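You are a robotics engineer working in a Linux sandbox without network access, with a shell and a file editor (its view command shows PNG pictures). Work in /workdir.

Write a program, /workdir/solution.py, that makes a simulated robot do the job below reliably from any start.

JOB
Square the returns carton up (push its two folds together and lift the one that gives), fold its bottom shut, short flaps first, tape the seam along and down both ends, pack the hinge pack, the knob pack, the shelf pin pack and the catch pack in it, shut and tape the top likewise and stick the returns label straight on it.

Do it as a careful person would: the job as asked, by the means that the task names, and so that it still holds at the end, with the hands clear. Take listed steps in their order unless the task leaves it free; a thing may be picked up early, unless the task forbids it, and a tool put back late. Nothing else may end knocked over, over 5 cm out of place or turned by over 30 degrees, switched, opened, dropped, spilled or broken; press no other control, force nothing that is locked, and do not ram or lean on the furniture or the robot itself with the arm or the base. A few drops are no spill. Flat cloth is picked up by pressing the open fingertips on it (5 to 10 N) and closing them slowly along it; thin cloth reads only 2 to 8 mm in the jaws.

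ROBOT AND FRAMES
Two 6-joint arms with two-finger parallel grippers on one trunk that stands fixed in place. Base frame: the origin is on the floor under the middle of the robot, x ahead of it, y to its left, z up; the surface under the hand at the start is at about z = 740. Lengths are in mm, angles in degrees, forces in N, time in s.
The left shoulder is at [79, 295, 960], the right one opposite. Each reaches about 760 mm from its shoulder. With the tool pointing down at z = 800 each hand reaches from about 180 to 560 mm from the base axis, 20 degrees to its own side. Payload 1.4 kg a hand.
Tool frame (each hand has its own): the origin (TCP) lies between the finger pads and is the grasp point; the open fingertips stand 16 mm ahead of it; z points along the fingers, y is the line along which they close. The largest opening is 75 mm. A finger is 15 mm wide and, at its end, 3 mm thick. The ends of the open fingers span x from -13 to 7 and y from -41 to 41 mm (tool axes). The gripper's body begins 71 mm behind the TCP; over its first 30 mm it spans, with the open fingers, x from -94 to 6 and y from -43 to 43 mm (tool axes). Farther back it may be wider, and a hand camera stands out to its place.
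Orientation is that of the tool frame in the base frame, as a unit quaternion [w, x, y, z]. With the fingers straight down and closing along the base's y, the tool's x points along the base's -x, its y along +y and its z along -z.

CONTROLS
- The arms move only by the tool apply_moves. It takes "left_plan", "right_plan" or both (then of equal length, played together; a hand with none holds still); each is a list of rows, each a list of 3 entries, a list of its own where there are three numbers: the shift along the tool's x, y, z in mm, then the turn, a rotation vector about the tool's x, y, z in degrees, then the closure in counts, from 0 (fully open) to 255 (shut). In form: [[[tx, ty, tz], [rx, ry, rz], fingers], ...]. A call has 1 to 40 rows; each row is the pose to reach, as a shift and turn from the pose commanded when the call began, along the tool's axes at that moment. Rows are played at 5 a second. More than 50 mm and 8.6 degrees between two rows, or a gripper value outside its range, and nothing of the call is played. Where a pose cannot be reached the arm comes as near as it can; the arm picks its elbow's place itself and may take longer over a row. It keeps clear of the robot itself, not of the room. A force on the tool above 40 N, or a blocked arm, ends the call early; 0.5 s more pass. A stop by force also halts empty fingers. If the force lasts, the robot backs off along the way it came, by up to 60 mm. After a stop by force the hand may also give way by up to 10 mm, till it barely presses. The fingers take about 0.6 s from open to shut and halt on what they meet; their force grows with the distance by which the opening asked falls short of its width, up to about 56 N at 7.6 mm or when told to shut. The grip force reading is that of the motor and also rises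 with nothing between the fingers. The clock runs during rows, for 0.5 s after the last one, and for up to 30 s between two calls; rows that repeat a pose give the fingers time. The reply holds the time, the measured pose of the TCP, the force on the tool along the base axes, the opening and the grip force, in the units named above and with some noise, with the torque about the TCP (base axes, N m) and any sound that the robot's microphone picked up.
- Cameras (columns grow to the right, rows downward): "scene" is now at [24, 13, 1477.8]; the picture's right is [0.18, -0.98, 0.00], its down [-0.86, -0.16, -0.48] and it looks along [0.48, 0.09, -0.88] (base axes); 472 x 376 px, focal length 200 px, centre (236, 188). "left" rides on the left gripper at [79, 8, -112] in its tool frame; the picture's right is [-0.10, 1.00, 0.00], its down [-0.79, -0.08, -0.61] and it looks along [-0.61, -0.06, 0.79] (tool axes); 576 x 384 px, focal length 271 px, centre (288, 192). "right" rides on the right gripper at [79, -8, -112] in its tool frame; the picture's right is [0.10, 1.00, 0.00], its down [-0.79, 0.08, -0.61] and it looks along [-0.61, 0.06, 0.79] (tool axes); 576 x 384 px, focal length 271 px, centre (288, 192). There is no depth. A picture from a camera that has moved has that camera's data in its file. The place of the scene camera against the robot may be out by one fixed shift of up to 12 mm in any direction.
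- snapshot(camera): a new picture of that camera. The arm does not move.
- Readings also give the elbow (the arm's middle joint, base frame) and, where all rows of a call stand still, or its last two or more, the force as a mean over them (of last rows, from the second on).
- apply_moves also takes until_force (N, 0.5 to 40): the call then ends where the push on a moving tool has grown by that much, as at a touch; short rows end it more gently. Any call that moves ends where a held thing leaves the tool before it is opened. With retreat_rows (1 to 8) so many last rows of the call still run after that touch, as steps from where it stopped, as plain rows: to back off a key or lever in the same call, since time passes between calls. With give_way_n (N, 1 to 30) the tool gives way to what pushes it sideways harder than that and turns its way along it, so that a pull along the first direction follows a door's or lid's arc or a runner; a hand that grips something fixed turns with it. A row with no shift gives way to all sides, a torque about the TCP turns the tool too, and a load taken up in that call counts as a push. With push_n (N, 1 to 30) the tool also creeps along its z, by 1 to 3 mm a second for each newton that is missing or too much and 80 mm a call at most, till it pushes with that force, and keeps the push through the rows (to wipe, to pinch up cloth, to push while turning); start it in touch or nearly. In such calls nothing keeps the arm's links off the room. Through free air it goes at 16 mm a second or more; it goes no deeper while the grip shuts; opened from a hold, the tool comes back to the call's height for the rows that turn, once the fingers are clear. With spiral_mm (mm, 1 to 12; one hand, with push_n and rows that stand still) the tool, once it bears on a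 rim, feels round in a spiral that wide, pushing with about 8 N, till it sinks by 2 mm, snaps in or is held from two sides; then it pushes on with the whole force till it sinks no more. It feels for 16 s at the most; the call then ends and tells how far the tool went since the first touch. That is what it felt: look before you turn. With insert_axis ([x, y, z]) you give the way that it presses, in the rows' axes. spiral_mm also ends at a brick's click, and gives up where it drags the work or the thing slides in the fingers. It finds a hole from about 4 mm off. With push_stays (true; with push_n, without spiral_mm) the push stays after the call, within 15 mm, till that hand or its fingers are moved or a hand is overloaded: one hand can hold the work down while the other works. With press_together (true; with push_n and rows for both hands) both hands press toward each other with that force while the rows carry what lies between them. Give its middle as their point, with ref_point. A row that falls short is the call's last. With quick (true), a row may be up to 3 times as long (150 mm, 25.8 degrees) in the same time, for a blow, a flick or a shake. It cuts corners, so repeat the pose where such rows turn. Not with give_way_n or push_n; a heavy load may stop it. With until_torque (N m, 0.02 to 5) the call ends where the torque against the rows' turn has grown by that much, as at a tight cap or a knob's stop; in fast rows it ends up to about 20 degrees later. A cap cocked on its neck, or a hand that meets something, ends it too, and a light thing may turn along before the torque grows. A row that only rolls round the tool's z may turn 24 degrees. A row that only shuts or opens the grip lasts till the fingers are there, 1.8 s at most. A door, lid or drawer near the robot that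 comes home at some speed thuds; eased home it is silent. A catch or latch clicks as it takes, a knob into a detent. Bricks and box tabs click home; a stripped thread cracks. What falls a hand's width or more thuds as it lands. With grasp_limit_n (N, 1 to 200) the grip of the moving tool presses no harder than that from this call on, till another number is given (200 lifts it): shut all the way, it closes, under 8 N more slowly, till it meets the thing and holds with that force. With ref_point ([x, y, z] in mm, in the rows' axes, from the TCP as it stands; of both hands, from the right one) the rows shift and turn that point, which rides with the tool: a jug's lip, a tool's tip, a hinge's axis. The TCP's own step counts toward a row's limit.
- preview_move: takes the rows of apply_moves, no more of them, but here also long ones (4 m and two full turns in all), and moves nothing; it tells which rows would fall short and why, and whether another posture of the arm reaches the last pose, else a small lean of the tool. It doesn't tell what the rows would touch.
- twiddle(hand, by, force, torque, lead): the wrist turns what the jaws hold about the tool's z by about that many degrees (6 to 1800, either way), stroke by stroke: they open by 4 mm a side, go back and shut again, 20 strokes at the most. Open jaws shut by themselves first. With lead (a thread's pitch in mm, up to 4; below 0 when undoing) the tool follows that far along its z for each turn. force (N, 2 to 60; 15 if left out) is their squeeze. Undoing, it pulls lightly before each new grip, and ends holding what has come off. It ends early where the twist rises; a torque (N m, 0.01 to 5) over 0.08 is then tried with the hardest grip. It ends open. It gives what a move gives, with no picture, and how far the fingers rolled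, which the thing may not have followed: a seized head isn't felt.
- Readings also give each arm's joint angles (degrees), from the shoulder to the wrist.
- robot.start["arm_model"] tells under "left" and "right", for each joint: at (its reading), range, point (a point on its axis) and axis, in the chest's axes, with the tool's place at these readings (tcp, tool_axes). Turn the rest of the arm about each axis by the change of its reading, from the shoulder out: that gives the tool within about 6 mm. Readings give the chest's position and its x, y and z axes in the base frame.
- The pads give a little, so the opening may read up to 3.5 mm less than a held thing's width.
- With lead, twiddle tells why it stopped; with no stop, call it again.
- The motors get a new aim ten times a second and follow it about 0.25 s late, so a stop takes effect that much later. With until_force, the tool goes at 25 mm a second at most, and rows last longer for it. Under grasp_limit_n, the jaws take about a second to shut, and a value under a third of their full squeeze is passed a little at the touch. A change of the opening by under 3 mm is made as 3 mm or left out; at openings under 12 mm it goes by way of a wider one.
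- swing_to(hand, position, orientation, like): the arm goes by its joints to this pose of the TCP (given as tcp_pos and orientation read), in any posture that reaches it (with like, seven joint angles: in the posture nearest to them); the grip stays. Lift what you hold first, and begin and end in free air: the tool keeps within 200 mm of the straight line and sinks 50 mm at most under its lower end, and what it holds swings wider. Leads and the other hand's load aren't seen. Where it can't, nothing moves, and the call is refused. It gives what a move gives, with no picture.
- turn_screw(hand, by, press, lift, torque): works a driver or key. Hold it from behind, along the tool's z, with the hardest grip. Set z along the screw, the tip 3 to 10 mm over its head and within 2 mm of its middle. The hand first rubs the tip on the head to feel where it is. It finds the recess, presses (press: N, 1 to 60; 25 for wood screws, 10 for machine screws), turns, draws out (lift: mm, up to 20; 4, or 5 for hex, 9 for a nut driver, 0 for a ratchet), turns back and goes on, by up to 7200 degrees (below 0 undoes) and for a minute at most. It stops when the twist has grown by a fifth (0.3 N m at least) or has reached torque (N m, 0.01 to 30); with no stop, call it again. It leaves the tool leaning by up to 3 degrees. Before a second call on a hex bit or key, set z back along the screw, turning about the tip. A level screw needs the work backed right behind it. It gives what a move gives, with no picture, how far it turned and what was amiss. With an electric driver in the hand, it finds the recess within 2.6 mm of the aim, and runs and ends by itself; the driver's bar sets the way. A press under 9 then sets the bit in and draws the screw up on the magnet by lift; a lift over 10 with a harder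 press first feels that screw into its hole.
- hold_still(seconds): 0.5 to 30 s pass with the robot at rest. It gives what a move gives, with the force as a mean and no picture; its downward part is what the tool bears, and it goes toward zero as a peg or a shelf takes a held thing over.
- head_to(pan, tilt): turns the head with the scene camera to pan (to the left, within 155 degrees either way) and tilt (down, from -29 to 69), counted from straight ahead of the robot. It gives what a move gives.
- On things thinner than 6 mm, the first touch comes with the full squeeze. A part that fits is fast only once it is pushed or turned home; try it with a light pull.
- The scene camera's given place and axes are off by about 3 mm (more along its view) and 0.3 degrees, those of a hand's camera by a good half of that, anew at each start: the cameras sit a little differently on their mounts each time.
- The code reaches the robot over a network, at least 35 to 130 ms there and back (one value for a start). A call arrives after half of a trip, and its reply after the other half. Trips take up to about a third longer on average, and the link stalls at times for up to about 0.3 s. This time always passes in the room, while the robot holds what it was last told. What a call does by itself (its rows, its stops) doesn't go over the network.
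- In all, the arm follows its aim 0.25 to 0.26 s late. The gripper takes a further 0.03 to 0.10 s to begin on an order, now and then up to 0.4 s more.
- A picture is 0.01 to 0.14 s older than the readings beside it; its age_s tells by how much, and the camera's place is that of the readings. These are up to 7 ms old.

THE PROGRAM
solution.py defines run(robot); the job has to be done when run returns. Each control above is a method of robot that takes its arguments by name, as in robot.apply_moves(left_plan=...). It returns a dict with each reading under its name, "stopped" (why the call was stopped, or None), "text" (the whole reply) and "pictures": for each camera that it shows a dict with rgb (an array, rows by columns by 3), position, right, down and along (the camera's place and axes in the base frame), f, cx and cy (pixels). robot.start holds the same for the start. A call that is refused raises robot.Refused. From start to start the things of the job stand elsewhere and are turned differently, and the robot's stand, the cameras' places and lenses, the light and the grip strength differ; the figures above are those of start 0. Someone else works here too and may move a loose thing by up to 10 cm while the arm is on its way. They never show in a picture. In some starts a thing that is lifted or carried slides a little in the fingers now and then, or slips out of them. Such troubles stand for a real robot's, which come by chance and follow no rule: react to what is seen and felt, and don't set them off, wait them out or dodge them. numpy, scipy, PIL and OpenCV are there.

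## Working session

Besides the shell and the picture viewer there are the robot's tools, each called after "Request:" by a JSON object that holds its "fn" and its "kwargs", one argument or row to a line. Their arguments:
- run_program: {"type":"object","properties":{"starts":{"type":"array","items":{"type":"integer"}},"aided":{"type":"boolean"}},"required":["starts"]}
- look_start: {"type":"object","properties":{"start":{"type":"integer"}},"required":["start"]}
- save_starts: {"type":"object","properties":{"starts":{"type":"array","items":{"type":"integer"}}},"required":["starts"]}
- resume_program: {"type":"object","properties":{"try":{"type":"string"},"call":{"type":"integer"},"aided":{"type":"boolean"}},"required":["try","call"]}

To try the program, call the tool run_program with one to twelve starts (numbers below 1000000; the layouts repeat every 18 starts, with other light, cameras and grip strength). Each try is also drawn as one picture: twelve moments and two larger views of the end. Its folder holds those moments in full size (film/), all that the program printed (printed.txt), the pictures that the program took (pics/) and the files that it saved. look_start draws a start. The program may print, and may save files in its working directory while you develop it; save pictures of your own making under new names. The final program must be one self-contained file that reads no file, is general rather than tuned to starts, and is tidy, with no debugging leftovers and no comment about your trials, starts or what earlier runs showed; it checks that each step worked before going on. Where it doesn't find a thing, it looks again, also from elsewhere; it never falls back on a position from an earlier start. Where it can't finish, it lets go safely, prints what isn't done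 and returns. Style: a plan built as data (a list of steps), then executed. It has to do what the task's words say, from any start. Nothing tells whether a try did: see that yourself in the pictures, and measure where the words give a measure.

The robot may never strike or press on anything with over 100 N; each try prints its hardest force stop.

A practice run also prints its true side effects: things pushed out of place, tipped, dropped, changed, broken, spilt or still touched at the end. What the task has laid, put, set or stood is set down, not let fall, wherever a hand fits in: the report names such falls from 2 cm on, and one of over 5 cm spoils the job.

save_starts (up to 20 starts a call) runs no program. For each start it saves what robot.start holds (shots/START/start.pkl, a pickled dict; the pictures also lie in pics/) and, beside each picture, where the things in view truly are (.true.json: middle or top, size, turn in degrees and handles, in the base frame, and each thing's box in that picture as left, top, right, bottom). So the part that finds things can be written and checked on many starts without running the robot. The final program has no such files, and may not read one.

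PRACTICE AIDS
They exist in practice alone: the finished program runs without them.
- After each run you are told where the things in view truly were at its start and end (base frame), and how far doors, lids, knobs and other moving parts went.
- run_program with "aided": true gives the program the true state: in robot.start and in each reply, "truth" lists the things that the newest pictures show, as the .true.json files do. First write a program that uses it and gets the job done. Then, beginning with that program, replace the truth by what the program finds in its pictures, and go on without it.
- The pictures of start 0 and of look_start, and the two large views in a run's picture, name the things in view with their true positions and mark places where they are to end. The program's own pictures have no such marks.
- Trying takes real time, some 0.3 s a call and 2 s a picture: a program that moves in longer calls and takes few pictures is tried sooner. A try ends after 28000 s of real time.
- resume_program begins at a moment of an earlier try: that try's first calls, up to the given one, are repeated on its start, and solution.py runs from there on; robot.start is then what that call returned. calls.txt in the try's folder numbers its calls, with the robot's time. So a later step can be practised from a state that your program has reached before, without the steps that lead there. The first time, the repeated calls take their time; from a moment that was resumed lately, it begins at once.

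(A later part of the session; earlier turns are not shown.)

```bash
cd /workdir; python3 -c "
import json,pickle,cv2,numpy as np
for s in [3,16]:
    T={}
    for c in ['scene','left','right']:
        for t in json.load(open(f'shots/{s}/pics/000_{c}.true.json'))['things']:
            T[t['name']]=t
    for n,t in T.items():
        if 'carton' in n or 'gun' in n: print(s,{k:v for k,v in t.items() if k!='box'})
ims=[]
for s in [3,16,7,1]:
    d=pickle.load(open(f'shots/{s}/start.pkl','rb'))
    ims.append(d['pictures']['right']['rgb'][:,:,::-1])
cv2.imwrite('v/a.png',np.vstack([np.hstack(ims[:2]),np.hstack(ims[2:])]))
"
```

```text
3 {'name': 'returns carton', 'centre': [341.0, -226.0, 742.0], 'size': [220.0, 106.0, 4.0], 'yaw': -96.0, 'tilt': 0, 'foot_top_z': [740.0, 743.0]}
3 {'name': 'returns carton inside', 'top': [294.0, -221.0, 823.0], 'size': [208.0, 148.0], 'yaw': -96.0}
3 {'name': 'returns carton left wall', 'centre': [344.0, -196.0, 748.0], 'moves': 'turns', 'axis': [-0.99, 0.1, 0.0], 'pivot': [336.0, -276.0, 749.0], 'now': 2.0, 'shut_open': [90.0, 0.0]}
3 {'name': 'returns carton left bottom flap', 'centre': [255.0, -187.0, 748.0], 'handles': [[220.0, -209.0, 749.0]], 'moves': 'turns', 'axis': [-0.1, -0.99, 0.03], 'pivot': [295.0, -191.0, 748.0], 'now': 0.0, 'shut_open': [90.0, 0.0]}
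3 {'name': 'returns carton front bottom flap', 'centre': [248.0, -217.0, 742.0], 'handles': [[219.0, -178.0, 742.0]], 'moves': 'turns', 'axis': [0.1, 0.99, 0.0], 'pivot': [288.0, -221.0, 742.0], 'now': 0.0, 'shut_open': [90.0, 0.0]}
3 {'name': 'returns carton left top flap', 'centre': [434.0, -205.0, 748.0], 'handles': [[466.0, -209.0, 748.0]], 'moves': 'turns', 'axis': [0.1, 0.99, -0.03], 'pivot': [393.0, -201.0, 748.0], 'now': 0.0, 'shut_open': [90.0, 0.0]}
3 {'name': 'returns carton front top flap', 'centre': [434.0, -236.0, 742.0], 'handles': [[466.0, -239.0, 742.0]], 'moves': 'turns', 'axis': [-0.1, -0.99, 0.0], 'pivot': [394.0, -232.0, 742.0], 'now': 0.0, 'shut_open': [90.0, 0.0]}
3 {'name': 'returns carton back wall', 'centre': [325.0, -385.0, 751.0], 'moves': 'turns', 'axis': [-0.99, 0.1, 0.0], 'pivot': [314.0, -495.0, 749.0], 'now': 178.0, 'shut_open': [90.0, 0.0]}
3 {'name': 'returns carton back bottom flap', 'centre': [232.0, -376.0, 751.0], 'handles': [[196.0, -408.0, 751.0]], 'moves': 'turns', 'axis': [-0.1, -0.99, 0.0], 'pivot': [272.0, -380.0, 751.0], 'now': 0.0, 'shut_open': [90.0, 0.0]}
3 {'name': 'returns carton back top flap', 'centre': [418.0, -395.0, 751.0], 'handles': [[450.0, -398.0, 751.0]], 'moves': 'turns', 'axis': [0.1, 0.99, 0.0], 'pivot': [378.0, -391.0, 751.0], 'now': 0.0, 'shut_open': [90.0, 0.0]}
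16 {'name': 'returns carton', 'centre': [315.0, -151.0, 742.0], 'size': [220.0, 106.0, 4.0], 'yaw': -85.0, 'tilt': 0, 'foot_top_z': [740.0, 743.0]}
16 {'name': 'returns carton inside', 'top': [268.0, -155.0, 823.0], 'size': [208.0, 148.0], 'yaw': -85.0}
16 {'name': 'returns carton back wall', 'centre': [329.0, -310.0, 751.0], 'moves': 'turns', 'axis': [-1.0, -0.08, 0.0], 'pivot': [338.0, -420.0, 749.0], 'now': 178.0, 'shut_open': [90.0, 0.0]}
16 {'name': 'returns carton left wall', 'centre': [313.0, -121.0, 748.0], 'moves': 'turns', 'axis': [-1.0, -0.08, 0.0], 'pivot': [320.0, -201.0, 749.0], 'now': 2.0, 'shut_open': [90.0, 0.0]}
16 {'name': 'returns carton back top flap', 'centre': [422.0, -302.0, 751.0], 'handles': [[454.0, -300.0, 751.0]], 'moves': 'turns', 'axis': [-0.08, 1.0, 0.0], 'pivot': [382.0, -306.0, 751.0], 'now': 0.0, 'shut_open': [90.0, 0.0]}
16 {'name': 'returns carton front top flap', 'centre': [409.0, -143.0, 742.0], 'handles': [[441.0, -140.0, 742.0]], 'moves': 'turns', 'axis': [0.08, -1.0, 0.0], 'pivot': [368.0, -146.0, 742.0], 'now': 0.0, 'shut_open': [90.0, 0.0]}
16 {'name': 'returns carton left top flap', 'centre': [403.0, -113.0, 748.0], 'handles': [[435.0, -111.0, 748.0]], 'moves': 'turns', 'axis': [-0.08, 1.0, -0.03], 'pivot': [362.0, -117.0, 748.0], 'now': 0.0, 'shut_open': [90.0, 0.0]}
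16 {'name': 'returns carton back bottom flap', 'centre': [235.0, -318.0, 751.0], 'handles': [[206.0, -356.0, 751.0]], 'moves': 'turns', 'axis': [0.08, -1.0, 0.0], 'pivot': [276.0, -315.0, 751.0], 'now': 0.0, 'shut_open': [90.0, 0.0]}
16 {'name': 'returns carton front bottom flap', 'centre': [222.0, -159.0, 742.0], 'handles': [[187.0, -126.0, 742.0]], 'moves': 'turns', 'axis': [-0.08, 1.0, 0.0], 'pivot': [262.0, -155.0, 742.0], 'now': 0.0, 'shut_open': [90.0, 0.0]}
16 {'name': 'returns carton left bottom flap', 'centre': [223.0, -128.0, 748.0], 'handles': [[193.0, -157.0, 749.0]], 'moves': 'turns', 'axis': [0.08, -1.0, 0.03], 'pivot': [264.0, -125.0, 748.0], 'now': 0.0, 'shut_open': [90.0, 0.0]}
```

View /workdir/v/a.png

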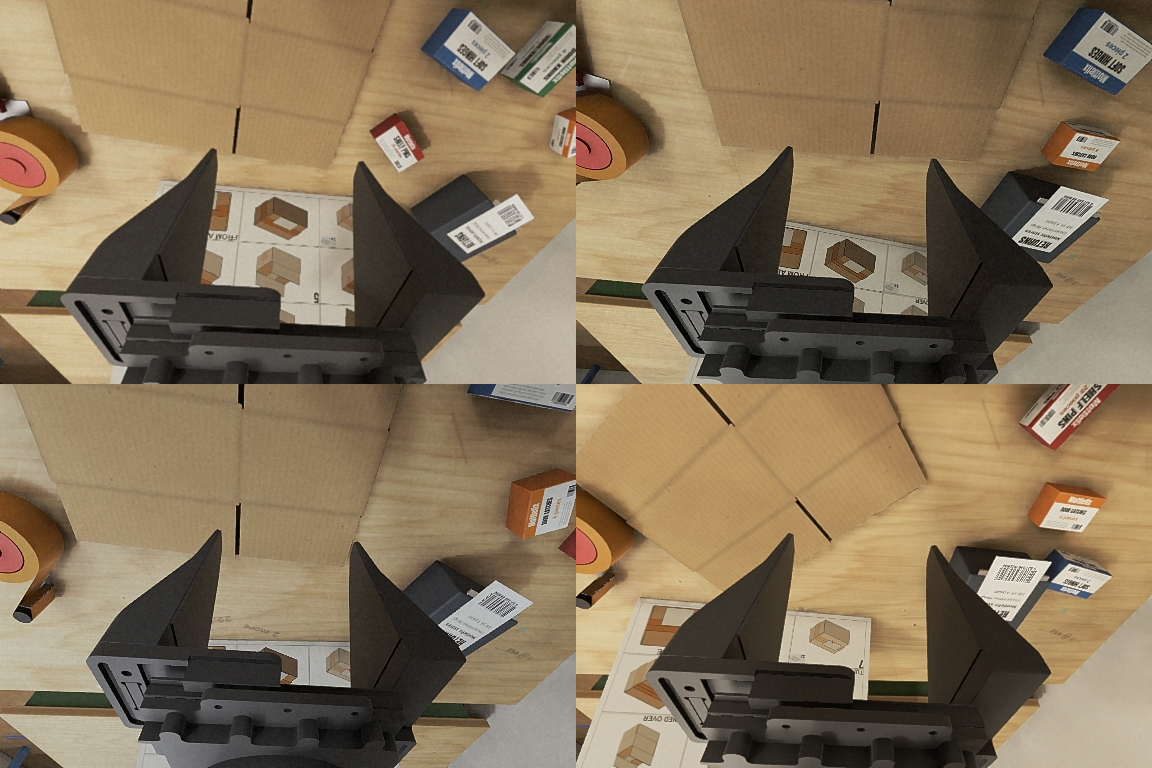

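```bash
mkdir -p /workdir/dev && cd /workdir/dev && cat > base0.py <<'EOF'
import math, json, pickle
import numpy as np
from scipy.spatial.transform import Rotation as Rot

def unit(v):
    v=np.asarray(v,float); return v/np.linalg.norm(v)
def rot(axis,deg):
    return Rot.from_rotvec(unit(axis)*math.radians(deg)).as_matrix()
def qmat(q):
    return Rot.from_quat([q[1],q[2],q[3],q[0]]).as_matrix()
def matq(R):
    q=Rot.from_matrix(R).as_quat(); return [float(q[3]),float(q[0]),float(q[1]),float(q[2])]
def rvec(R):
    return np.degrees(Rot.from_matrix(R).as_rotvec())
def frame(z,y):
    z=unit(z); y=np.asarray(y,float); y=unit(y-z*(y@z)); return np.column_stack([np.cross(y,z),y,z])
DOWN=frame([0,0,-1],[0,1,0])
IDX=[0,1,3,4,5,6]
class Arm:
    def __init__(s,model,chest):
        s.at=np.array(model['at'])[IDX]; s.rng=np.array(model['range'])[IDX]
        s.pt=np.array(model['point'])[IDX]+chest; s.ax=np.array([unit(a) for a in np.array(model['axis'])[IDX]])
        s.tcp=np.array(model['tcp'])+chest
        U,_,V=np.linalg.svd(np.array(model['tool_axes']).T); s.R=U@V
    def fk(s,q,full=False):
        R=np.eye(3); t=np.zeros(3); P=[];A=[]
        for i in range(6):
            P.append(R@s.pt[i]+t); A.append(R@s.ax[i])
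            a=math.radians(q[i]-s.at[i]); k=s.ax[i]
            K=np.array([[0,-k[2],k[1]],[k[2],0,-k[0]],[-k[1],k[0],0]])
            r=np.eye(3)+math.sin(a)*K+(1-math.cos(a))*K@K
            t=t+R@(s.pt[i]-r@s.pt[i]); R=R@r
        p=R@s.tcp+t; Rt=R@s.R
        return (p,Rt,np.array(P),np.array(A)) if full else (p,Rt)
    def jac(s,q):
        p,R,P,A=s.fk(q,True)
        return p,R,np.vstack([np.cross(A,p-P).T,A.T])
    def ik(s,p,R,q0,it=60,margin=1):
        q=np.array(q0,float); W=np.array([1,1,1,200,200,200.])
        for _ in range(it):
            pp,RR,J=s.jac(q)
            e=np.r_[p-pp,np.radians(rvec(R@RR.T))]*W
            if np.abs(e).max()<0.05: break
            J=J*W[:,None]
            d=np.degrees(np.linalg.solve(J.T@J+25*np.eye(6),J.T@e))
            d*=min(1,20/np.abs(d).max())
            q=np.clip(q+d,s.rng[:,0]+margin,s.rng[:,1]-margin)
        return q,float(np.linalg.norm(e))
EOF
cat > /workdir/solution.py <<'EOF'
import sys; sys.path.insert(0,'/workdir/dev')
from base0 import *
def run(robot):
    st=robot.start
    print([a for a in dir(robot) if not a.startswith('_')])
    cmd={h:(np.array(st[h+'_tcp_pos']),qmat(st[h+'_orientation'])) for h in('left','right')}
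    def go(**t):
        n=1
        for h,(p,R) in t.items():
            p0,R0=cmd[h]
            n=max(n,math.ceil(np.linalg.norm(np.array(p)-p0)/30),math.ceil(np.linalg.norm(rvec(R0.T@R))/7))
        kw={}
        for h,(p,R) in t.items():
            p0,R0=cmd[h]; d=R0.T@(np.array(p)-p0); r=rvec(R0.T@R)
            kw[h+'_plan']=[[list(d*k/n),list(r*k/n),0] for k in range(1,n+1)]
            cmd[h]=(np.array(p,float),R)
        r=robot.apply_moves(**kw)
        print(t); print(r['text']); print(list(r.keys()), list(r['pictures'].keys()))
        return r
    go(left=([250,350,1000],DOWN),right=([330,-420,950],DOWN))
    for c in ('scene','right'): r=robot.snapshot(camera=c)
    print(r['text']); print(r['truth'])
    go(right=([400,-430,900],DOWN))
    r=robot.snapshot(camera='right')
    go(right=([480,-430,880],DOWN))
    r=robot.snapshot(camera='right')
    go(right=([330,-430,880],DOWN))
    r=robot.snapshot(camera='right')
    go(right=([380,-330,880],rot([0,0,1],-90)@DOWN))
    r=robot.snapshot(camera='right')
    go(right=([330,-420,950],DOWN))
    go(right=([380,-500,880],rot([0,0,1],70)@DOWN))
    r=robot.snapshot(camera='right')
    go(right=([330,-420,950],DOWN))
    go(right=([440,-170,930],rot([0,1,0],-45)@DOWN))
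    r=robot.snapshot(camera='right')
    go(right=([480,-170,1000],rot([0,1,0],-35)@DOWN))
    r=robot.snapshot(camera='right')
    go(left=([380,100,900],rot([0,1,0],-15)@DOWN))
    r=robot.snapshot(camera='left')
    go(left=([450,200,880],rot([0,0,1],-80)@DOWN))
    r=robot.snapshot(camera='left')
    r=robot.head_to(pan=-20,tilt=45); print(r['text'])
    r=robot.snapshot(camera='scene')
EOF
```

```text
(no output)
```

Request:
{"fn": "run_program", "kwargs": {
  "starts": [16],
  "aided": true
}}

```text
start 16: the program ran to its end; ended at 31 s after 25 calls; force stops 0; side effects: none; picture: runs/003_start16/film.png
truly, at the start (base frame, mm): returns carton middle [315.0, -151.0, 742.0], turned -85.0 degrees; hinge pack middle [273.0, 34.0, 760.0], turned -104.0 degrees; returns carton inside top [268.0, -155.0, 823.0], turned -85.0 degrees; knob pack middle [232.0, 146.0, 759.0], turned 123.0 degrees; shelf pin pack middle [317.0, 260.0, 755.0], turned 162.0 degrees; catch pack middle [385.0, 91.0, 757.0], turned -91.0 degrees; returns label middle [479.0, 83.0, 815.0], turned -97.0 degrees; returns carton back wall middle [329.0, -310.0, 751.0], turned to 178.0 degrees (shut 90.0, open 0.0); returns carton left wall middle [313.0, -121.0, 748.0], turned to 2.0 degrees (shut 90.0, open 0.0); label feeder middle [505.0, 79.0, 777.0], turned -97.0 degrees; returns carton back top flap middle [422.0, -302.0, 751.0], turned to 0.0 degrees (shut 90.0, open 0.0); returns carton front top flap middle [409.0, -143.0, 742.0], turned to 0.0 degrees (shut 90.0, open 0.0); returns carton left top flap middle [403.0, -113.0, 748.0], turned to 0.0 degrees (shut 90.0, open 0.0); returns carton back bottom flap middle [235.0, -318.0, 751.0], turned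 to 0.0 degrees (shut 90.0, open 0.0); returns carton front bottom flap middle [222.0, -159.0, 742.0], turned to 0.0 degrees (shut 90.0, open 0.0); returns carton left bottom flap middle [223.0, -128.0, 748.0], turned to 0.0 degrees (shut 90.0, open 0.0)
truly, at the end (base frame, mm): hinge pack middle [273.0, 34.0, 760.0], turned -104.0 degrees; returns carton inside top [268.0, -155.0, 823.0], turned -85.0 degrees; knob pack middle [232.0, 146.0, 759.0], turned 123.0 degrees; shelf pin pack middle [317.0, 260.0, 755.0], turned 162.0 degrees; catch pack middle [385.0, 91.0, 757.0], turned -91.0 degrees; returns label middle [479.0, 83.0, 815.0], turned -97.0 degrees; label feeder middle [505.0, 79.0, 777.0], turned -97.0 degrees; returns carton left top flap middle [403.0, -113.0, 748.0], turned to 0.0 degrees (shut 90.0, open 0.0); returns carton front top flap middle [409.0, -143.0, 742.0], turned to 0.0 degrees (shut 90.0, open 0.0); returns carton back top flap middle [422.0, -302.0, 751.0], turned to 0.0 degrees (shut 90.0, open 0.0); carton leaflet middle [725.0, -199.0, 873.0], turned -96.0 degrees; returns carton left wall middle [313.0, -121.0, 748.0], turned to 2.0 degrees (shut 90.0, open 0.0); returns carton back wall middle [329.0, -310.0, 751.0], turned to 178.0 degrees (shut 90.0, open 0.0); returns carton left bottom flap middle [223.0, -128.0, 748.0], turned to 0.0 degrees (shut 90.0, open 0.0); returns carton front bottom flap middle [222.0, -159.0, 742.0], turned to 0.0 degrees (shut 90.0, open 0.0); returns carton back bottom flap middle [235.0, -318.0, 751.0], turned to 0.0 degrees (shut 90.0, open 0.0)
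truly, parts that move: returns carton back wall turns from 90 (shut) to 0 (open) degrees: 178 at the start, 178 to 178 on the way, 178 at the end; returns carton left wall turns from 90 (shut) to 0 (open) degrees: 2 at the start, 2 to 2 on the way, 2 at the end; returns carton back top flap turns from 90 (shut) to 0 (open) degrees: 0 at the start, 0 to 0 on the way, 0 at the end; returns carton front top flap turns from 90 (shut) to 0 (open) degrees: 0 at the start, 0 to 0 on the way, 0 at the end; returns carton left top flap turns from 90 (shut) to 0 (open) degrees: 0 at the start, 0 to 0 on the way, 0 at the end; returns carton back bottom flap turns from 90 (shut) to 0 (open) degrees: 0 at the start, 0 to 0 on the way, 0 at the end; returns carton front bottom flap turns from 90 (shut) to 0 (open) degrees: 0 at the start, 0 to 0 on the way, 0 at the end; returns carton left bottom flap turns from 90 (shut) to 0 (open) degrees: 0 at the start, 0 to 0 on the way, 0 at the end
ce', 'left_joint angles', 'left_elbow', 'right_tcp_pos', 'right_orientation', 'right_contact_force', 'right_torque', 'right_finger_gap', 'right_finger_force', 'right_joint angles', 'right_elbow', "left joints allow a turn about the tool's z of", 'chest position', 'chest axes', 'head pan, tilt', 'truth', 'pictures'] []
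{'left': ([450, 200, 880], array([[-0.17364818,  0.98480775,  0.        ],
       [ 0.98480775,  0.17364818,  0.        ],
       [ 0.        ,  0.        , -1.        ]]))}
clock: 29.3
left_tcp_pos: [450.5, 199.8, 880.9]
left_orientation: [0.007, 0.631, 0.776, 0.002]
left_contact_force: [-3.8, 2.1, -0.2]
left_torque: [0.0, -0.04, 0.03]
left_finger_gap: 75.0
left_finger_force: 0.1
left_joint angles: [19.7, 35.7, 0.0, 80.1, 63.3, 89.9, -58.5]
left_elbow: [224.2, 240.9, 1174.0]
right_tcp_pos: [481.8, -169.7, 1002.2]
right_orientation: [0.307, 0.005, 0.952, 0.0]
right_contact_force: [-1.9, -0.5, -0.4]
right_torque: [-0.02, -0.06, -0.02]
right_finger_gap: 75.0
right_finger_force: 0.1
right_joint angles: [19.9, 15.3, 0.0, 86.2, 44.3, 101.6, 16.9]
right_elbow: [144.1, -269.0, 1215.0]
left joints allow a turn about the tool's z of: [50.0, -180.0]
chest position: [-0.1, 0.1, 960.2]
chest axes: [[1.0, 0.0, 0.0], [0.0, 1.0, 0.0], [0.0, 0.0, 1.0]]
head pan, tilt: [0.7, 64.1]
['stopped', 'text', 'clock', 'left_tcp_pos', 'left_orientation', 'left_contact_force', 'left_torque', 'left_finger_gap', 'left_finger_force', 'left_joint angles', 'left_elbow', 'right_tcp_pos', 'right_orientation', 'right_contact_force', 'right_torque', 'right_finger_gap', 'right_finger_force', 'right_joint angles', 'right_elbow', "left joints allow a turn about the tool's z of", 'chest position', 'chest axes', 'head pan, tilt', 'truth', 'pictures'] []
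clock: 30.8
left_tcp_pos: [450.2, 200.3, 881.1]
left_orientation: [0.005, 0.64, 0.769, 0.001]
left_contact_force: [-2.9, 1.0, -0.6]
left_torque: [-0.03, -0.06, 0.01]
left_finger_gap: 75.0
left_finger_force: 0.0
left_joint angles: [19.7, 35.7, 0.0, 80.1, 63.6, 89.9, -59.8]
left_elbow: [224.2, 240.9, 1174.0]
right_tcp_pos: [481.9, -169.7, 1002.2]
right_orientation: [0.307, 0.005, 0.952, 0.0]
right_contact_force: [-2.9, -0.9, -2.0]
right_torque: [0.02, -0.06, -0.04]
right_finger_gap: 75.0
right_finger_force: 0.0
right_joint angles: [19.9, 15.3, 0.0, 86.2, 44.3, 101.6, 16.9]
right_elbow: [144.1, -269.0, 1215.0]
chest position: [-0.1, 0.1, 960.2]
chest axes: [[1.0, 0.0, 0.0], [0.0, 1.0, 0.0], [0.0, 0.0, 1.0]]
head pan, tilt: [-20.1, 45.1]
```

```bash
cd /workdir/runs/003_start16; ls . pics film; cat calls.txt | cut -c1-200; head -c 7000 printed.txt
```

```text
.:
calls.txt
film
film.png
pics
printed.txt
solution.py

film:
00_0s.png
01_3s.png
02_3s.png
03_10s.png
04_17s.png
05_17s.png
06_22s.png
07_22s.png
08_29s.png
09_31s.png
10_31s.png
11_31s.png

pics:
000_left.json
000_left.png
000_right.json
000_right.png
000_scene.json
000_scene.png
002_scene.json
002_scene.png
003_right.json
003_right.png
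005_right.json
005_right.png
007_right.json
007_right.png
009_right.json
009_right.png
012_right.json
012_right.png
016_right.json
016_right.png
020_right.json
020_right.png
022_right.json
022_right.png
024_left.json
024_left.png
027_left.json
027_left.png
029_scene.json
029_scene.png
1 2.6 s apply_moves
2 2.7 s snapshot
3 2.8 s snapshot
4 4.0 s apply_moves
5 4.2 s snapshot
6 5.4 s apply_moves
7 5.5 s snapshot
8 7.1 s apply_moves
9 7.2 s snapshot
10 10.4 s apply_moves
11 10.6 s snapshot
12 13.8 s apply_moves
13 16.6 s apply_moves
14 16.7 s snapshot
15 19.5 s apply_moves
16 22.1 s apply_moves
17 22.2 s snapshot
18 23.5 s apply_moves
19 23.6 s snapshot
20 26.2 s apply_moves
21 26.3 s snapshot
22 29.3 s apply_moves
23 29.4 s snapshot
24 30.8 s head_to
25 30.9 s snapshot
['Refused', 'start']
{'left': ([250, 350, 1000], array([[-1.,  0.,  0.],
       [ 0.,  1.,  0.],
       [ 0.,  0., -1.]])), 'right': ([330, -420, 950], array([[-1.,  0.,  0.],
       [ 0.,  1.,  0.],
       [ 0.,  0., -1.]]))}
clock: 2.6
left_tcp_pos: [250.3, 349.9, 998.9]
left_orientation: [0.0, -0.011, 1.0, 0.002]
left_contact_force: [-0.8, -0.2, -1.1]
left_torque: [0.04, -0.05, 0.01]
left_finger_gap: 75.0
left_finger_force: 0.1
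left_joint angles: [-12.1, -7.0, 0.0, 106.8, 80.1, 90.2, -10.7]
left_elbow: [47.8, 296.9, 1222.0]
right_tcp_pos: [329.0, -418.8, 950.7]
right_orientation: [-0.003, 0.009, 1.0, 0.0]
right_contact_force: [-3.1, 1.1, -1.7]
right_torque: [0.0, 0.03, -0.06]
right_finger_gap: 75.0
right_finger_force: 0.0
right_joint angles: [-20.8, 14.4, 0.0, 95.1, 70.9, 90.2, -19.8]
right_elbow: [140.0, -330.0, 1216.1]
left joints allow a turn about the tool's z of: [110.0, -140.0]
right joints allow a turn about the tool's z of: [140.0, -100.0]
chest position: [-0.1, 0.1, 960.2]
chest axes: [[1.0, 0.0, 0.0], [0.0, 1.0, 0.0], [0.0, 0.0, 1.0]]
head pan, tilt: [0.7, 64.1]
['stopped', 'text', 'clock', 'left_tcp_pos', 'left_orientation', 'left_contact_force', 'left_torque', 'left_finger_gap', 'left_finger_force', 'left_joint angles', 'left_elbow', 'right_tcp_pos', 'right_orientation', 'right_contact_force', 'right_torque', 'right_finger_gap', 'right_finger_force', 'right_joint angles', 'right_elbow', "left joints allow a turn about the tool's z of", "right joints allow a turn about the tool's z of", 'chest position', 'chest axes', 'head pan, tilt', 'truth', 'pictures'] []
taken
[{'name': 'returns carton', 'centre': [315.0, -151.0, 742.0], 'size': [220.0, 106.0, 4.0], 'yaw': -85.0, 'tilt': 0, 'foot_top_z': [740.0, 743.0]}, {'name': 'hinge pack', 'centre': [273.0, 34.0, 760.0], 'size': [85.0, 52.0, 40.0], 'yaw': -104.0, 'tilt': 0, 'foot_top_z': [740.0, 780.0]}, {'name': 'returns carton inside', 'top': [268.0, -155.0, 823.0], 'size': [208.0, 148.0], 'yaw': -85.0}, {'name': 'knob pack', 'centre': [232.0, 146.0, 759.0], 'size': [70.0, 50.0, 38.0], 'yaw': 123.0, 'tilt': 0, 'foot_top_z': [740.0, 778.0]}, {'name': 'shelf pin pack', 'centre': [317.0, 260.0, 755.0], 'size': [80.0, 45.0, 30.0], 'yaw': 162.0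, 'tilt': 0, 'foot_top_z': [740.0, 770.0]}, {'name': 'catch pack', 'centre': [385.0, 91.0, 757.0], 'size': [65.0, 50.0, 35.0], 'yaw': -91.0, 'tilt': 0, 'foot_top_z': [740.0, 775.0]}, {'name': 'returns label', 'centre': [479.0, 83.0, 815.0], 'size': [76.0, 114.0, 0.0], 'yaw': -97.0, 'tilt': 0, 'foot_top_z': [814.0, 816.0]}, {'name': 'returns carton back wall', 'centre': [329.0, -310.0, 751.0], 'moves': 'turns', 'axis': [-1.0, -0.08, 0.0], 'pivot': [338.0, -420.0, 749.0], 'now': 178.0, 'shut_open': [90.0, 0.0]}, {'name': 'returns carton back bottom flap', 'centre': [235.0, -318.0, 751.0], 'handles': [[206.0, -356.0, 751.0]], 'moves': 'turns', 'axis': [0.08, -1.0, 0.0], 'pivot': [276.0, -315.0, 751.0], 'now': 0.0, 'shut_open': [90.0, 0.0]}, {'name': 'returns carton back top flap', 'centre': [422.0, -302.0, 751.0], 'handles': [[454.0, -300.0, 751.0]], 'moves': 'turns', 'axis': [-0.08, 1.0, 0.0], 'pivot': [382.0, -306.0, 751.0], 'now': 0.0, 'shut_open': [90.0, 0.0]}, {'name': 'red tape gun', 'centre': [437.0, -568.0, 769.0], 'size': [307.0, 125.0, 58.0], 'yaw': -11.0, 'tilt': 0, 'foot_top_z': [740.0, 798.0], 'handles': [[342.0, -566.0, 769.0]]}, {'name': 'returns carton front bottom flap', 'centre': [222.0, -159.0, 742.0], 'handles': [[187.0, -126.0, 742.0]], 'moves': 'turns', 'axis': [-0.08, 1.0, 0.0], 'pivot': [262.0, -155.0, 742.0], 'now': 0.0, 'shut_open': [90.0, 0.0]}, {'name': 'returns carton front top flap', 'centre': [409.0, -143.0, 742.0], 'handles': [[441.0, -140.0, 742.0]], 'moves': 'turns', 'axis': [0.08, -1.0, 0.0], 'pivot': [368.0, -146.0, 742.0], 'now': 0.0, 'shut_open': [90.0, 0.0]}, {'name': 'returns carton left wall', 'centre': [313.0, -121.0, 748.0], 'moves': 'turns', 'axis': [-1.0, -0.08, 0.0], 'pivot': [320.0, -201.0, 749.0], 'now': 2.0, 'shut_open': [90.0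, 0.0]}, {'name': 'returns carton left bottom flap', 'centre': [223.0, -128.0, 748.0], 'handles': [[193.0, -157.0, 749.0]], 'moves': 'turns', 'axis': [0.08, -1.0, 0.03], 'pivot': [264.0, -125.0, 748.0], 'now': 0.0, 'shut_open': [90.0, 0.0]}, {'name': 'returns carton left top flap', 'centre': [403.0, -113.0, 748.0], 'handles': [[435.0, -111.0, 748.0]], 'moves': 'turns', 'axis': [-0.08, 1.0, -0.03], 'pivot': [362.0, -117.0, 748.0], 'now': 0.0, 'shut_open': [90.0, 0.0]}]
{'right': ([400, -430, 900], array([[-1.,  0.,  0.],
       [ 0.,  1.,  0.],
       [ 0.,  0., -1.]]))}
clock: 4.0
left_tcp_pos: [249.5, 350.9, 998.9]
left_orientation: [-0.001, -0.004, 1.0, 0.002]
left_contact_force: [0.3, -0.9, -2.4]
left_torque: [0.06, -0.05, -0.03]
left_finger_gap: 75.0
left_finger_force: 0.1
left_joint angles: [-12.2, -7.0, 0.0, 106.8, 80.3, 90.2, -11.9]
left_elbow: [47.8, 296.9, 1222.0]
right_tcp_pos: [396.3, -431.5, 902.4]
right_orientation: [-0.004, -0.004, 1.0, 0.0]
right_contact_force: [-3.5, 0.9, -0.2]
right_torque: [0.02, 0.07, 0.01]
right_finger_gap: 75.0
right_finger_force: 0.0
right_joint angles: [-19.0, 30.9, 0.0, 83.0, 66.5, 90.2, -19.5]
right_elbow: [207.0, -351.2, 1187.1]
right joints allow a turn about the tool's z of: [140.0, -100.0]
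chest position: [-0.1, 0.1, 960.2]
chest axes: [[1.0, 0.0, 0.0], [0.0, 1.0, 0.0], [0.0, 0.0, 1.0]]
head pan, tilt: [0.7, 64.1]
['stopped', 'text', 'clock', 'left_tcp_pos', 'left_orientation', 'left_contact_force', 'left_torque', 'left_finger_gap', 'left_finger_force', 'left_joint angles', 'left_elbow', 'right_tcp_pos', 'right_orientation', 'right_contact_force', 'right_torque', 'right_finger_gap', 'right_finger_force', 'right_joint angles', 'right_elbow', "right joints allow a turn about the tool's z of", 'chest position', 'chest axes', 'head pan, tilt', 'truth', 'pictures'] []
{'right': ([480, -430, 880], array([[-1.,  0.,  0.],
       [ 0.,  1.,  0.],
       [ 0.,  0., -1.]]))}
clock: 5.4
left_tcp_pos: [249.5, 350.9, 999.0]
left_orientation: [-0.001, -0.004, 1.0, 0.002]
left_contact_force: [-0.1, -0.1, -1.0]
left_torque: [0.08, -0.03, 0.01]
left_finger_gap: 75.0
left_finger_force: 0.1
left_joint angles: [-12.2, -7.0, 0.0, 106.8, 80.3, 90.2, -11.9]
left_elbow: [47.8, 296.9, 1222.0]
right_tcp_pos: [484.7, -433.6, 880.9]
right_orientation: [0.012, -0.005, 1.0, -0.004]
right_contact_force: [-3.9, 2.1, -1.0]
right_torque: [-0.02, 0.01, 0.03]
right_finger_gap: 75.0
right_finger_force: 0.1
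right_joint angles: [-15.8, 52.2, 0.0, 51.5, 74.8, 90.1, -16.4]
right_elbow: [280.0, -362.0, 1122.1]
right joints allow a turn about the tool's z of: [140.0, -100.0]
chest position: [-0.1, 0.1, 960.2]
chest axes: [[1.0, 0.0, 0.0], [0.0, 1.0, 0.0], [0.0, 0.0, 1.0]]
head pan, tilt: [0.7, 64.1]
['stopped', 'text', 'clock', 'left_tcp_pos', 'left_orientation', 'left_contact_force', 'left_torque', 'left_finger_gap', 'left_finger_force', 'left_joint angles', 'left_elbow', 'right_tcp_pos', 'right_orientati
```

```bash
cd /workdir; cat > dev/m.py <<'EOF'
#!/usr/bin/env python3
# montage: m.py out cols scale files...
import sys,cv2,numpy as np
out,cols,sc=sys.argv[1],int(sys.argv[2]),float(sys.argv[3])
ims=[]
for f in sys.argv[4:]:
    im=cv2.imread(f)
    im=cv2.resize(im,None,fx=sc,fy=sc,interpolation=cv2.INTER_CUBIC if sc>1 else cv2.INTER_AREA)
    cv2.putText(im,f.split('/')[-1][:-4],(3,14),0,0.45,(0,255,255),1)
    ims.append(im)
H=max(i.shape[0] for i in ims);W=max(i.shape[1] for i in ims)
ims=[cv2.copyMakeBorder(i,0,H-i.shape[0],0,W-i.shape[1],0) for i in ims]
while len(ims)%cols: ims.append(np.zeros_like(ims[0]))
cv2.imwrite(out,np.vstack([np.hstack(ims[i:i+cols]) for i in range(0,len(ims),cols)]))
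EOF
chmod +x dev/m.py; P=runs/003_start16/pics; dev/m.py v/a.png 2 1.4 $P/005_right.png $P/007_right.png $P/012_right.png $P/016_right.png; dev/m.py v/b.png 2 1.4 $P/020_right.png $P/022_right.png $P/024_left.png $P/027_left.png;  dev/m.py v/c.png 1 3 $P/029_scene.png
```

```text
(no output)
```

View /workdir/v/a.png

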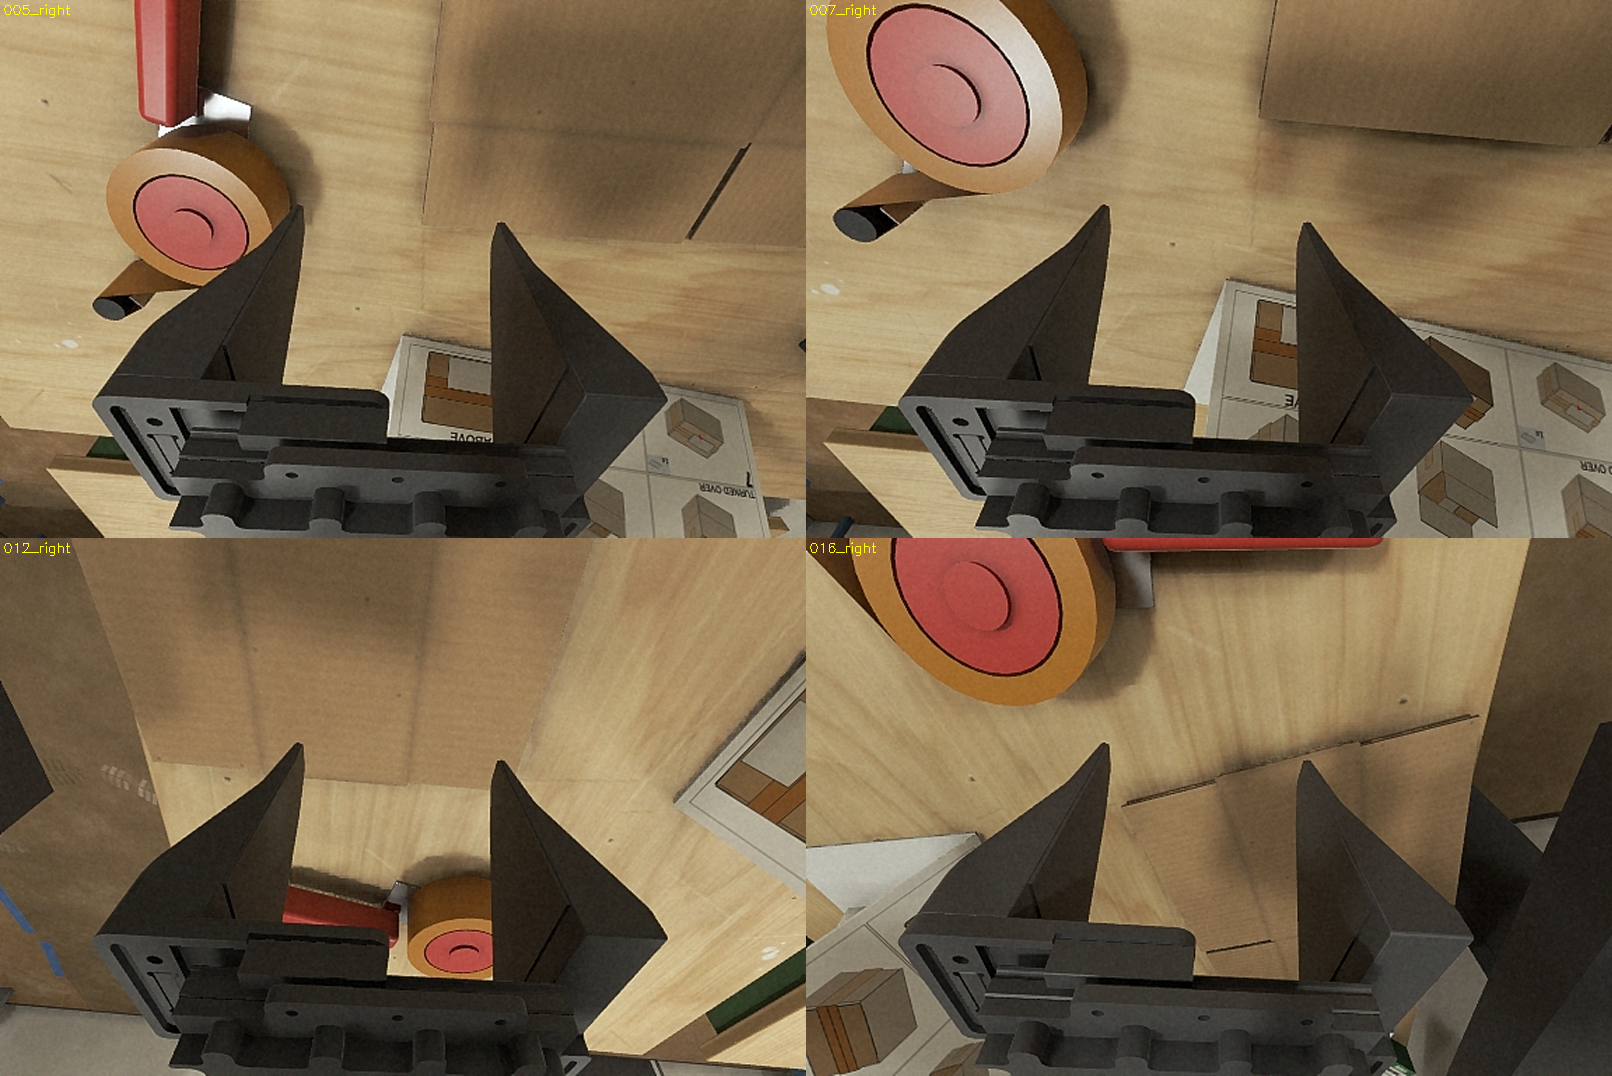

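View /workdir/v/b.png

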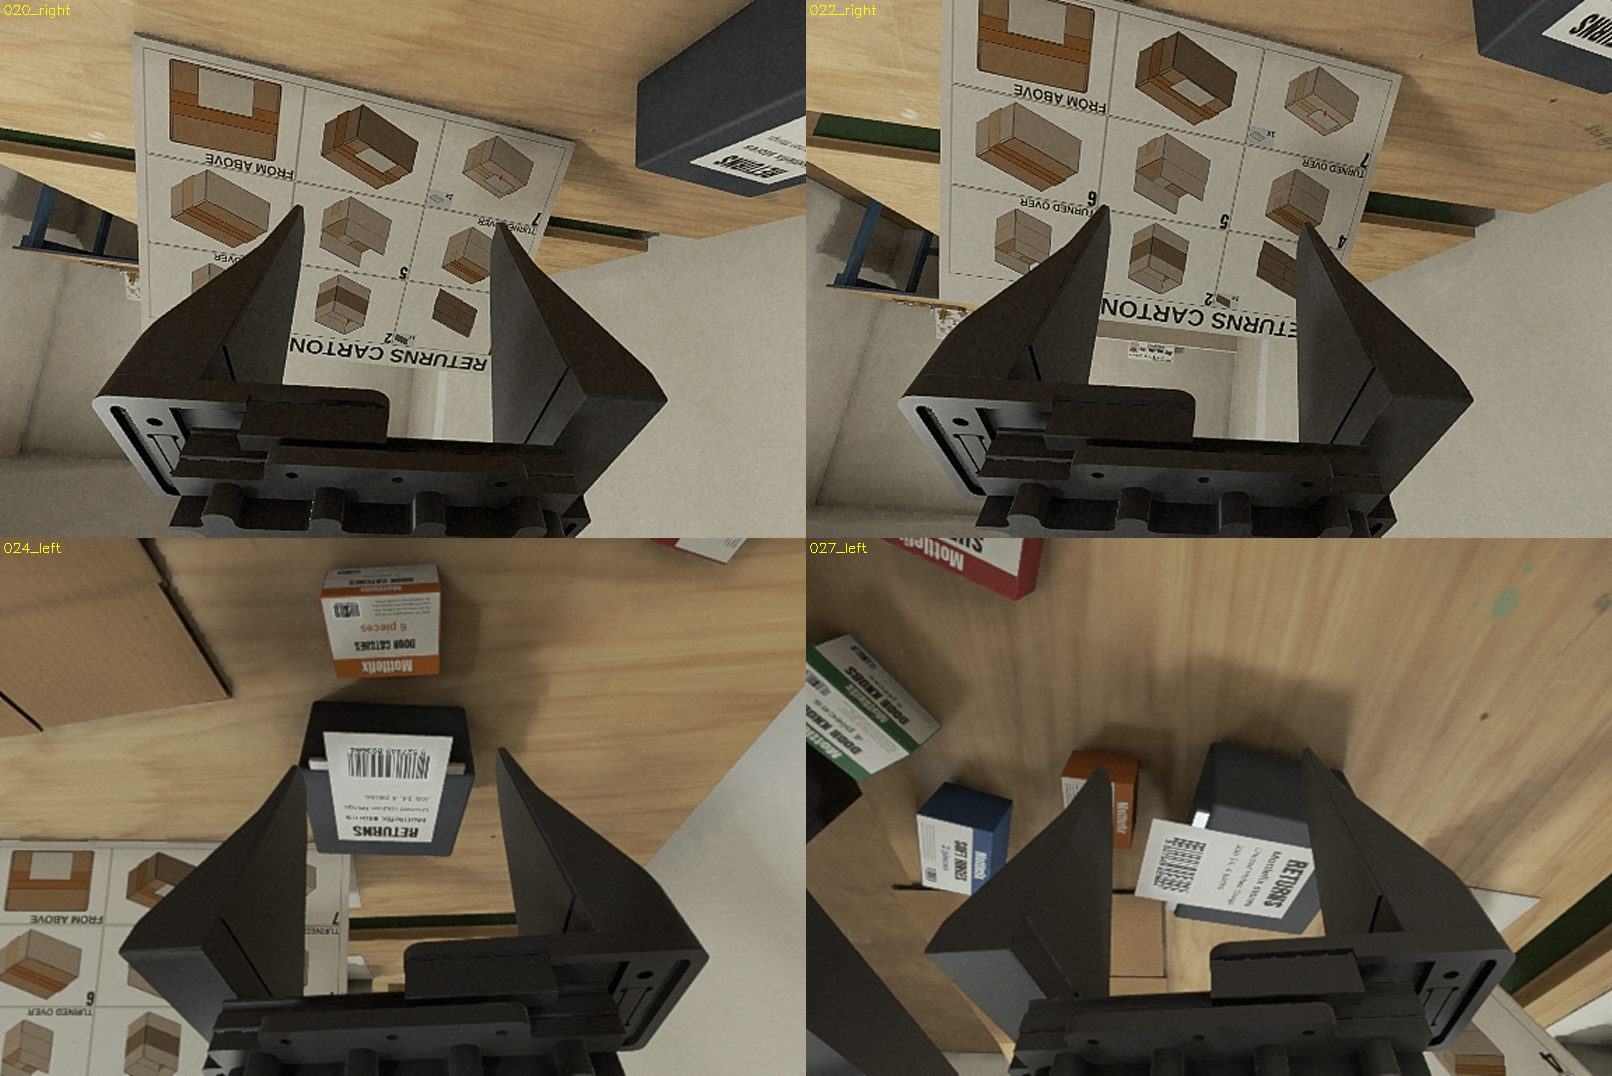

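View /workdir/runs/003_start16/film.png

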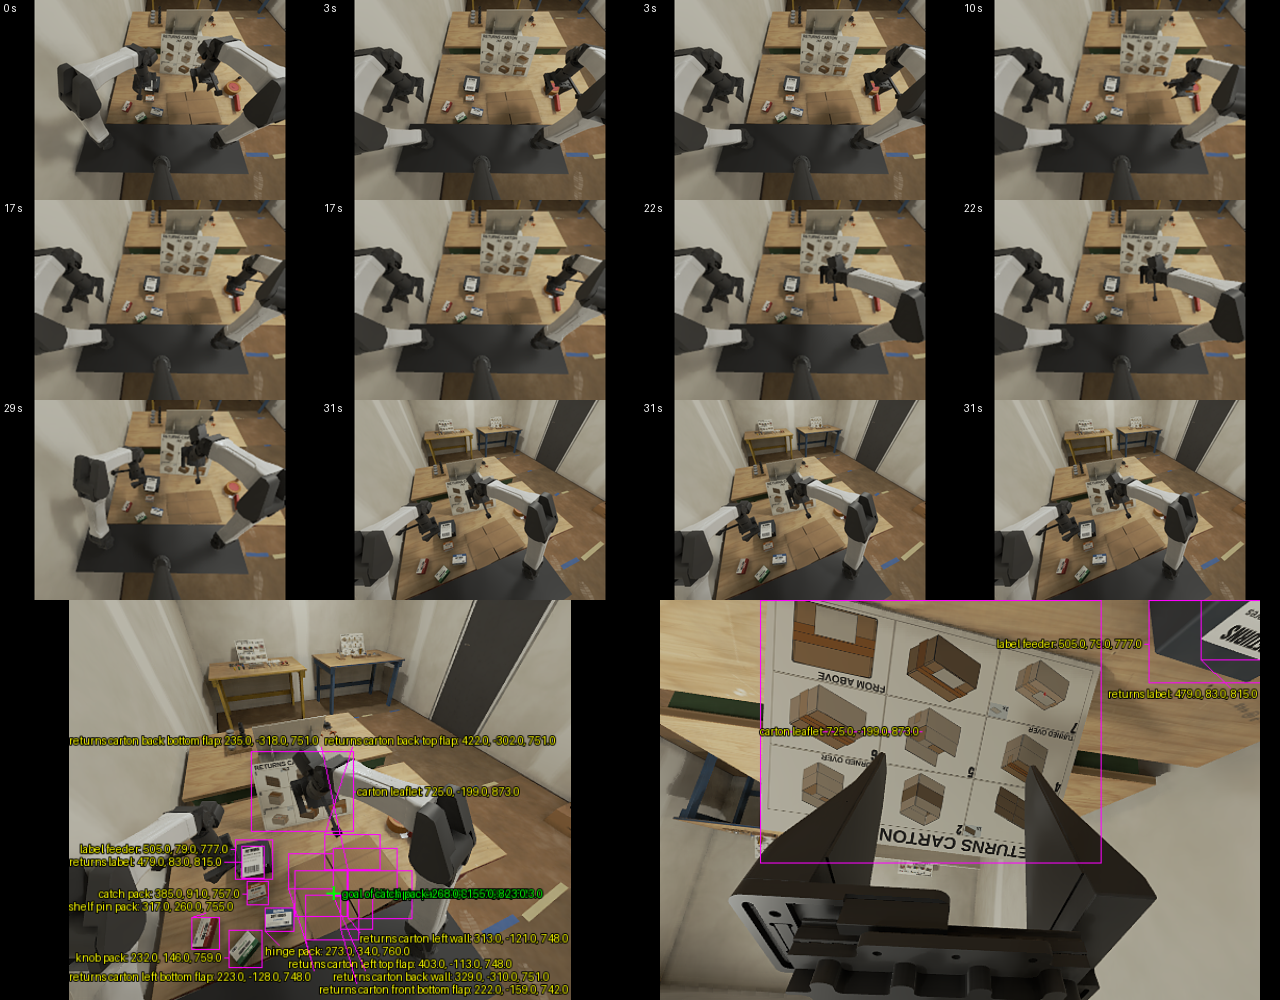

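```bash
cd /workdir/dev && cat > lib1.py <<'EOF'
from base0 import *
import cv2
np.set_printoptions(precision=1,suppress=True,linewidth=200)
X,Y,Z=np.eye(3)
def V(*a): return np.array(a,float)
def counts(gap): return float(np.clip(255*(1-gap/75),0,255))
class Rig:
    def __init__(s,robot,cmd=None):
        s.robot=robot; s.r=robot.start; s.log=[]; s.truth={}; s.n=0
        am=robot.start.get('arm_model') or pickle.load(open('/workdir/shots/0/start.pkl','rb'))['arm_model']
        s.arm={h:Arm(am[h],V(0,0,960)) for h in('left','right')}
        s.cmd={h:s.pose(h) for h in('left','right')}
        s.grip={h:(255 if s.r[h+'_finger_force']>3 else counts(s.r[h+'_finger_gap'])) for h in('left','right')}
        s.note(s.r)
    def note(s,r):
        for t in r.get('truth') or []: s.truth[t['name']]=t
    def pose(s,h): return np.array(s.r[h+'_tcp_pos'],float),qmat(s.r[h+'_orientation'])
    def q(s,h): return np.array(s.r[h+'_joint angles'])[IDX]
    def F(s,h): return np.array(s.r[h+'_contact_force'])
    def show(s,hs,tag=''):
        r=s.r
        for h in hs:
            p,R=s.pose(h); c,Rc=s.cmd[h]
            print(f"[{s.n}] {r['clock']:.0f}s {tag} {h[0]} p={p} lag={p-c} {rvec(R@Rc.T)} F={s.F(h)} T={r[h+'_torque']} gap={r[h+'_finger_gap']} gf={r[h+'_finger_force']} q={s.q(h).round(0).astype(int)}",r['stopped'] or '')
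        known=('clock','left_','right_','chest','head pan','left joints','right joints')
        ex=[l for l in r['text'].split('\n') if not l.startswith(known)]
        if ex: print('    TEXT',ex)
    def path(s,paths,v=25,w=6,hold=0,tag='',quiet=False,**kw):
        """paths: hand -> list of (p,R,grip); equal lengths"""
        hs=list(paths); m=len(paths[hs[0]]); rows={h:[] for h in hs}
        cur={h:(*s.cmd[h],s.grip[h]) for h in hs}
        for i in range(m):
            n=1; nxt={}
            for h in hs:
                e=paths[h][i]; p0,R0,g0=cur[h]
                p=p0 if e[0] is None else np.array(e[0],float); R=R0 if e[1] is None else e[1]
                g=e[2] if len(e)>2 and e[2] is not None else g0
                nxt[h]=(p,R,g)
                n=max(n,math.ceil(np.linalg.norm(p-p0)/v-1e-6),math.ceil(np.linalg.norm(rvec(R0.T@R))/w-1e-6))
            for h in hs:
                p0,R0,g0=cur[h]; p,R,g=nxt[h]; r=np.radians(rvec(R0.T@R))
                for k in range(1,n+1): rows[h].append((p0+(p-p0)*k/n,R0@Rot.from_rotvec(r*k/n).as_matrix(),g))
            cur=nxt
        for h in hs: rows[h]+= [rows[h][-1]]*hold
        N=len(rows[hs[0]]); i=0
        while i<N:
            j=min(N,i+40); plan={}
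            for h in hs:
                while any(np.linalg.norm(rvec(s.cmd[h][1].T@R))>170 for p,R,g in rows[h][i:j]): j-=1
            for h in hs:
                p0,R0=s.cmd[h]
                plan[h+'_plan']=[[[float(x) for x in R0.T@(p-p0)],[float(x) for x in rvec(R0.T@R)],float(g)] for p,R,g in rows[h][i:j]]
            s.r=s.robot.apply_moves(**plan,**kw); s.n+=1
            for h in hs: s.cmd[h]=rows[h][j-1][:2]; s.grip[h]=rows[h][j-1][2]
            if not quiet or s.r['stopped']: s.show(hs,tag)
            if s.r['stopped'] or 'push_n' in kw or 'give_way_n' in kw:
                for h in hs: s.cmd[h]=s.pose(h)
                if s.r['stopped']: return False
            i=j
        return True
    def go(s,h,p=None,R=None,g=None,**kw): return s.path({h:[(p,R,g)]},**kw)
    def by(s,h,d,**kw): return s.go(h,s.cmd[h][0]+np.array(d,float),**kw)
    def both(s,l,r,**kw): return s.path({'left':[l],'right':[r]},**kw)
    def swing(s,h,p,R,like=None):
        kw={} if like is None else dict(like=[float(x) for x in np.insert(like,2,0)])
        s.r=s.robot.swing_to(hand=h,position=[float(x) for x in p],orientation=matq(R),**kw); s.n+=1
        s.cmd[h]=(np.array(p,float),R); s.show([h],'swing')
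    def snap(s,c,name=None):
        r=s.robot.snapshot(camera=c); s.n+=1; s.note(r); P=dict(r['pictures'][c]); s.fresh={t['name']:t for t in r.get('truth') or []}
        P['truth']=r.get('truth'); P['read']={k:v for k,v in s.r.items() if k not in('pictures','text','truth')}; P['cam']=c
        if name:
            cv2.imwrite(f'{name}.png',P['rgb'][:,:,::-1]); pickle.dump(P,open(f'{name}.pkl','wb'))
        return P
    def carton(s):
        T=s.fresh
        print('   carton',{k[15:]:(t['now']) for k,t in T.items() if 'now' in t}, [(t.get('centre',t.get('top')),t['yaw'],t.get('tilt')) for k,t in T.items() if k in('returns carton','returns carton inside')])
def cam_pose(h,target,look,side,dist,off=14):
    """tool pose whose camera sees target along direction look, off degrees from tool z; side = tool y"""
    Rr=frame(look,side)@rot(Y,off)
    c=np.array(target,float)-unit(look)*dist
    return c-Rr@V(79,8 if h=='left' else -8,-112),Rr
EOF
cat > /workdir/solution.py <<'EOF'
import sys; sys.path.insert(0,'/workdir/dev')
from lib1 import *
def run(robot):
    g=Rig(robot)
    g.both(([250,300,1000],DOWN),([330,-420,980],DOWN))
    g.snap('scene'); print(g.truth['red tape gun'])
    print(robot.preview_move(right_plan=[[[0,0,10],[0,0,0],0]]))
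    print(robot.preview_move(right_plan=[[[-900,0,10],[0,0,0],0]]))
    T=V(560,-600,770)
    for i,(t,look,side,d) in enumerate([(V(450,-568,770),V(0,0,-1),Y,330),(T,V(.3,-.1,-1),Y,200),(T,V(.2,-.7,-1),V(1,.3,0),200),(T,V(0,-1,-.6),X,200),(V(480,-570,770),V(0,-1,-.4),X,250),(T,V(0,.5,-1),-X,220),(V(400,-570,770),V(0,0,-1),Y,240)]):
        p,R=cam_pose('right',t,look,side,d)
        q,e=g.arm['right'].ik(p,R,g.q('right'))
        print(i,p,q,e)
        if e>5: continue
        g.go('right',g.cmd['right'][0]*V(1,1,0)+V(0,0,900),quiet=True)
        g.go('right',V(p[0],p[1],900),R,quiet=True)
        g.go('right',p,R); P=g.snap('right',f'g{i}'); print([t for t in P['truth'] if 'gun' in t['name'] or 'leaf' in t['name']])
    g.go('right',g.cmd['right'][0]*V(1,1,0)+V(0,0,930),quiet=True)
    g.go('right',V(400,-300,930),DOWN)
    for i,(t,look,side,d) in enumerate([(V(725,-199,873),V(1,0,-.5),Y,420),(V(715,-250,800),V(1,0,-.6),Y,230),(V(725,-130,850),V(1,0,-.5),Y,230),(V(735,-250,920),V(1,0,-.5),Y,230)]):
        p,R=cam_pose('right',t,look,side,d,off=20)
        q,e=g.arm['right'].ik(p,R,g.q('right'))
        print(i,p,q,e)
        if e>5: continue
        g.go('right',p,R); P=g.snap('right',f'l{i}'); print([t for t in P['truth'] if 'gun' in t['name'] or 'leaf' in t['name']])
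EOF
```

```text
(no output)
```

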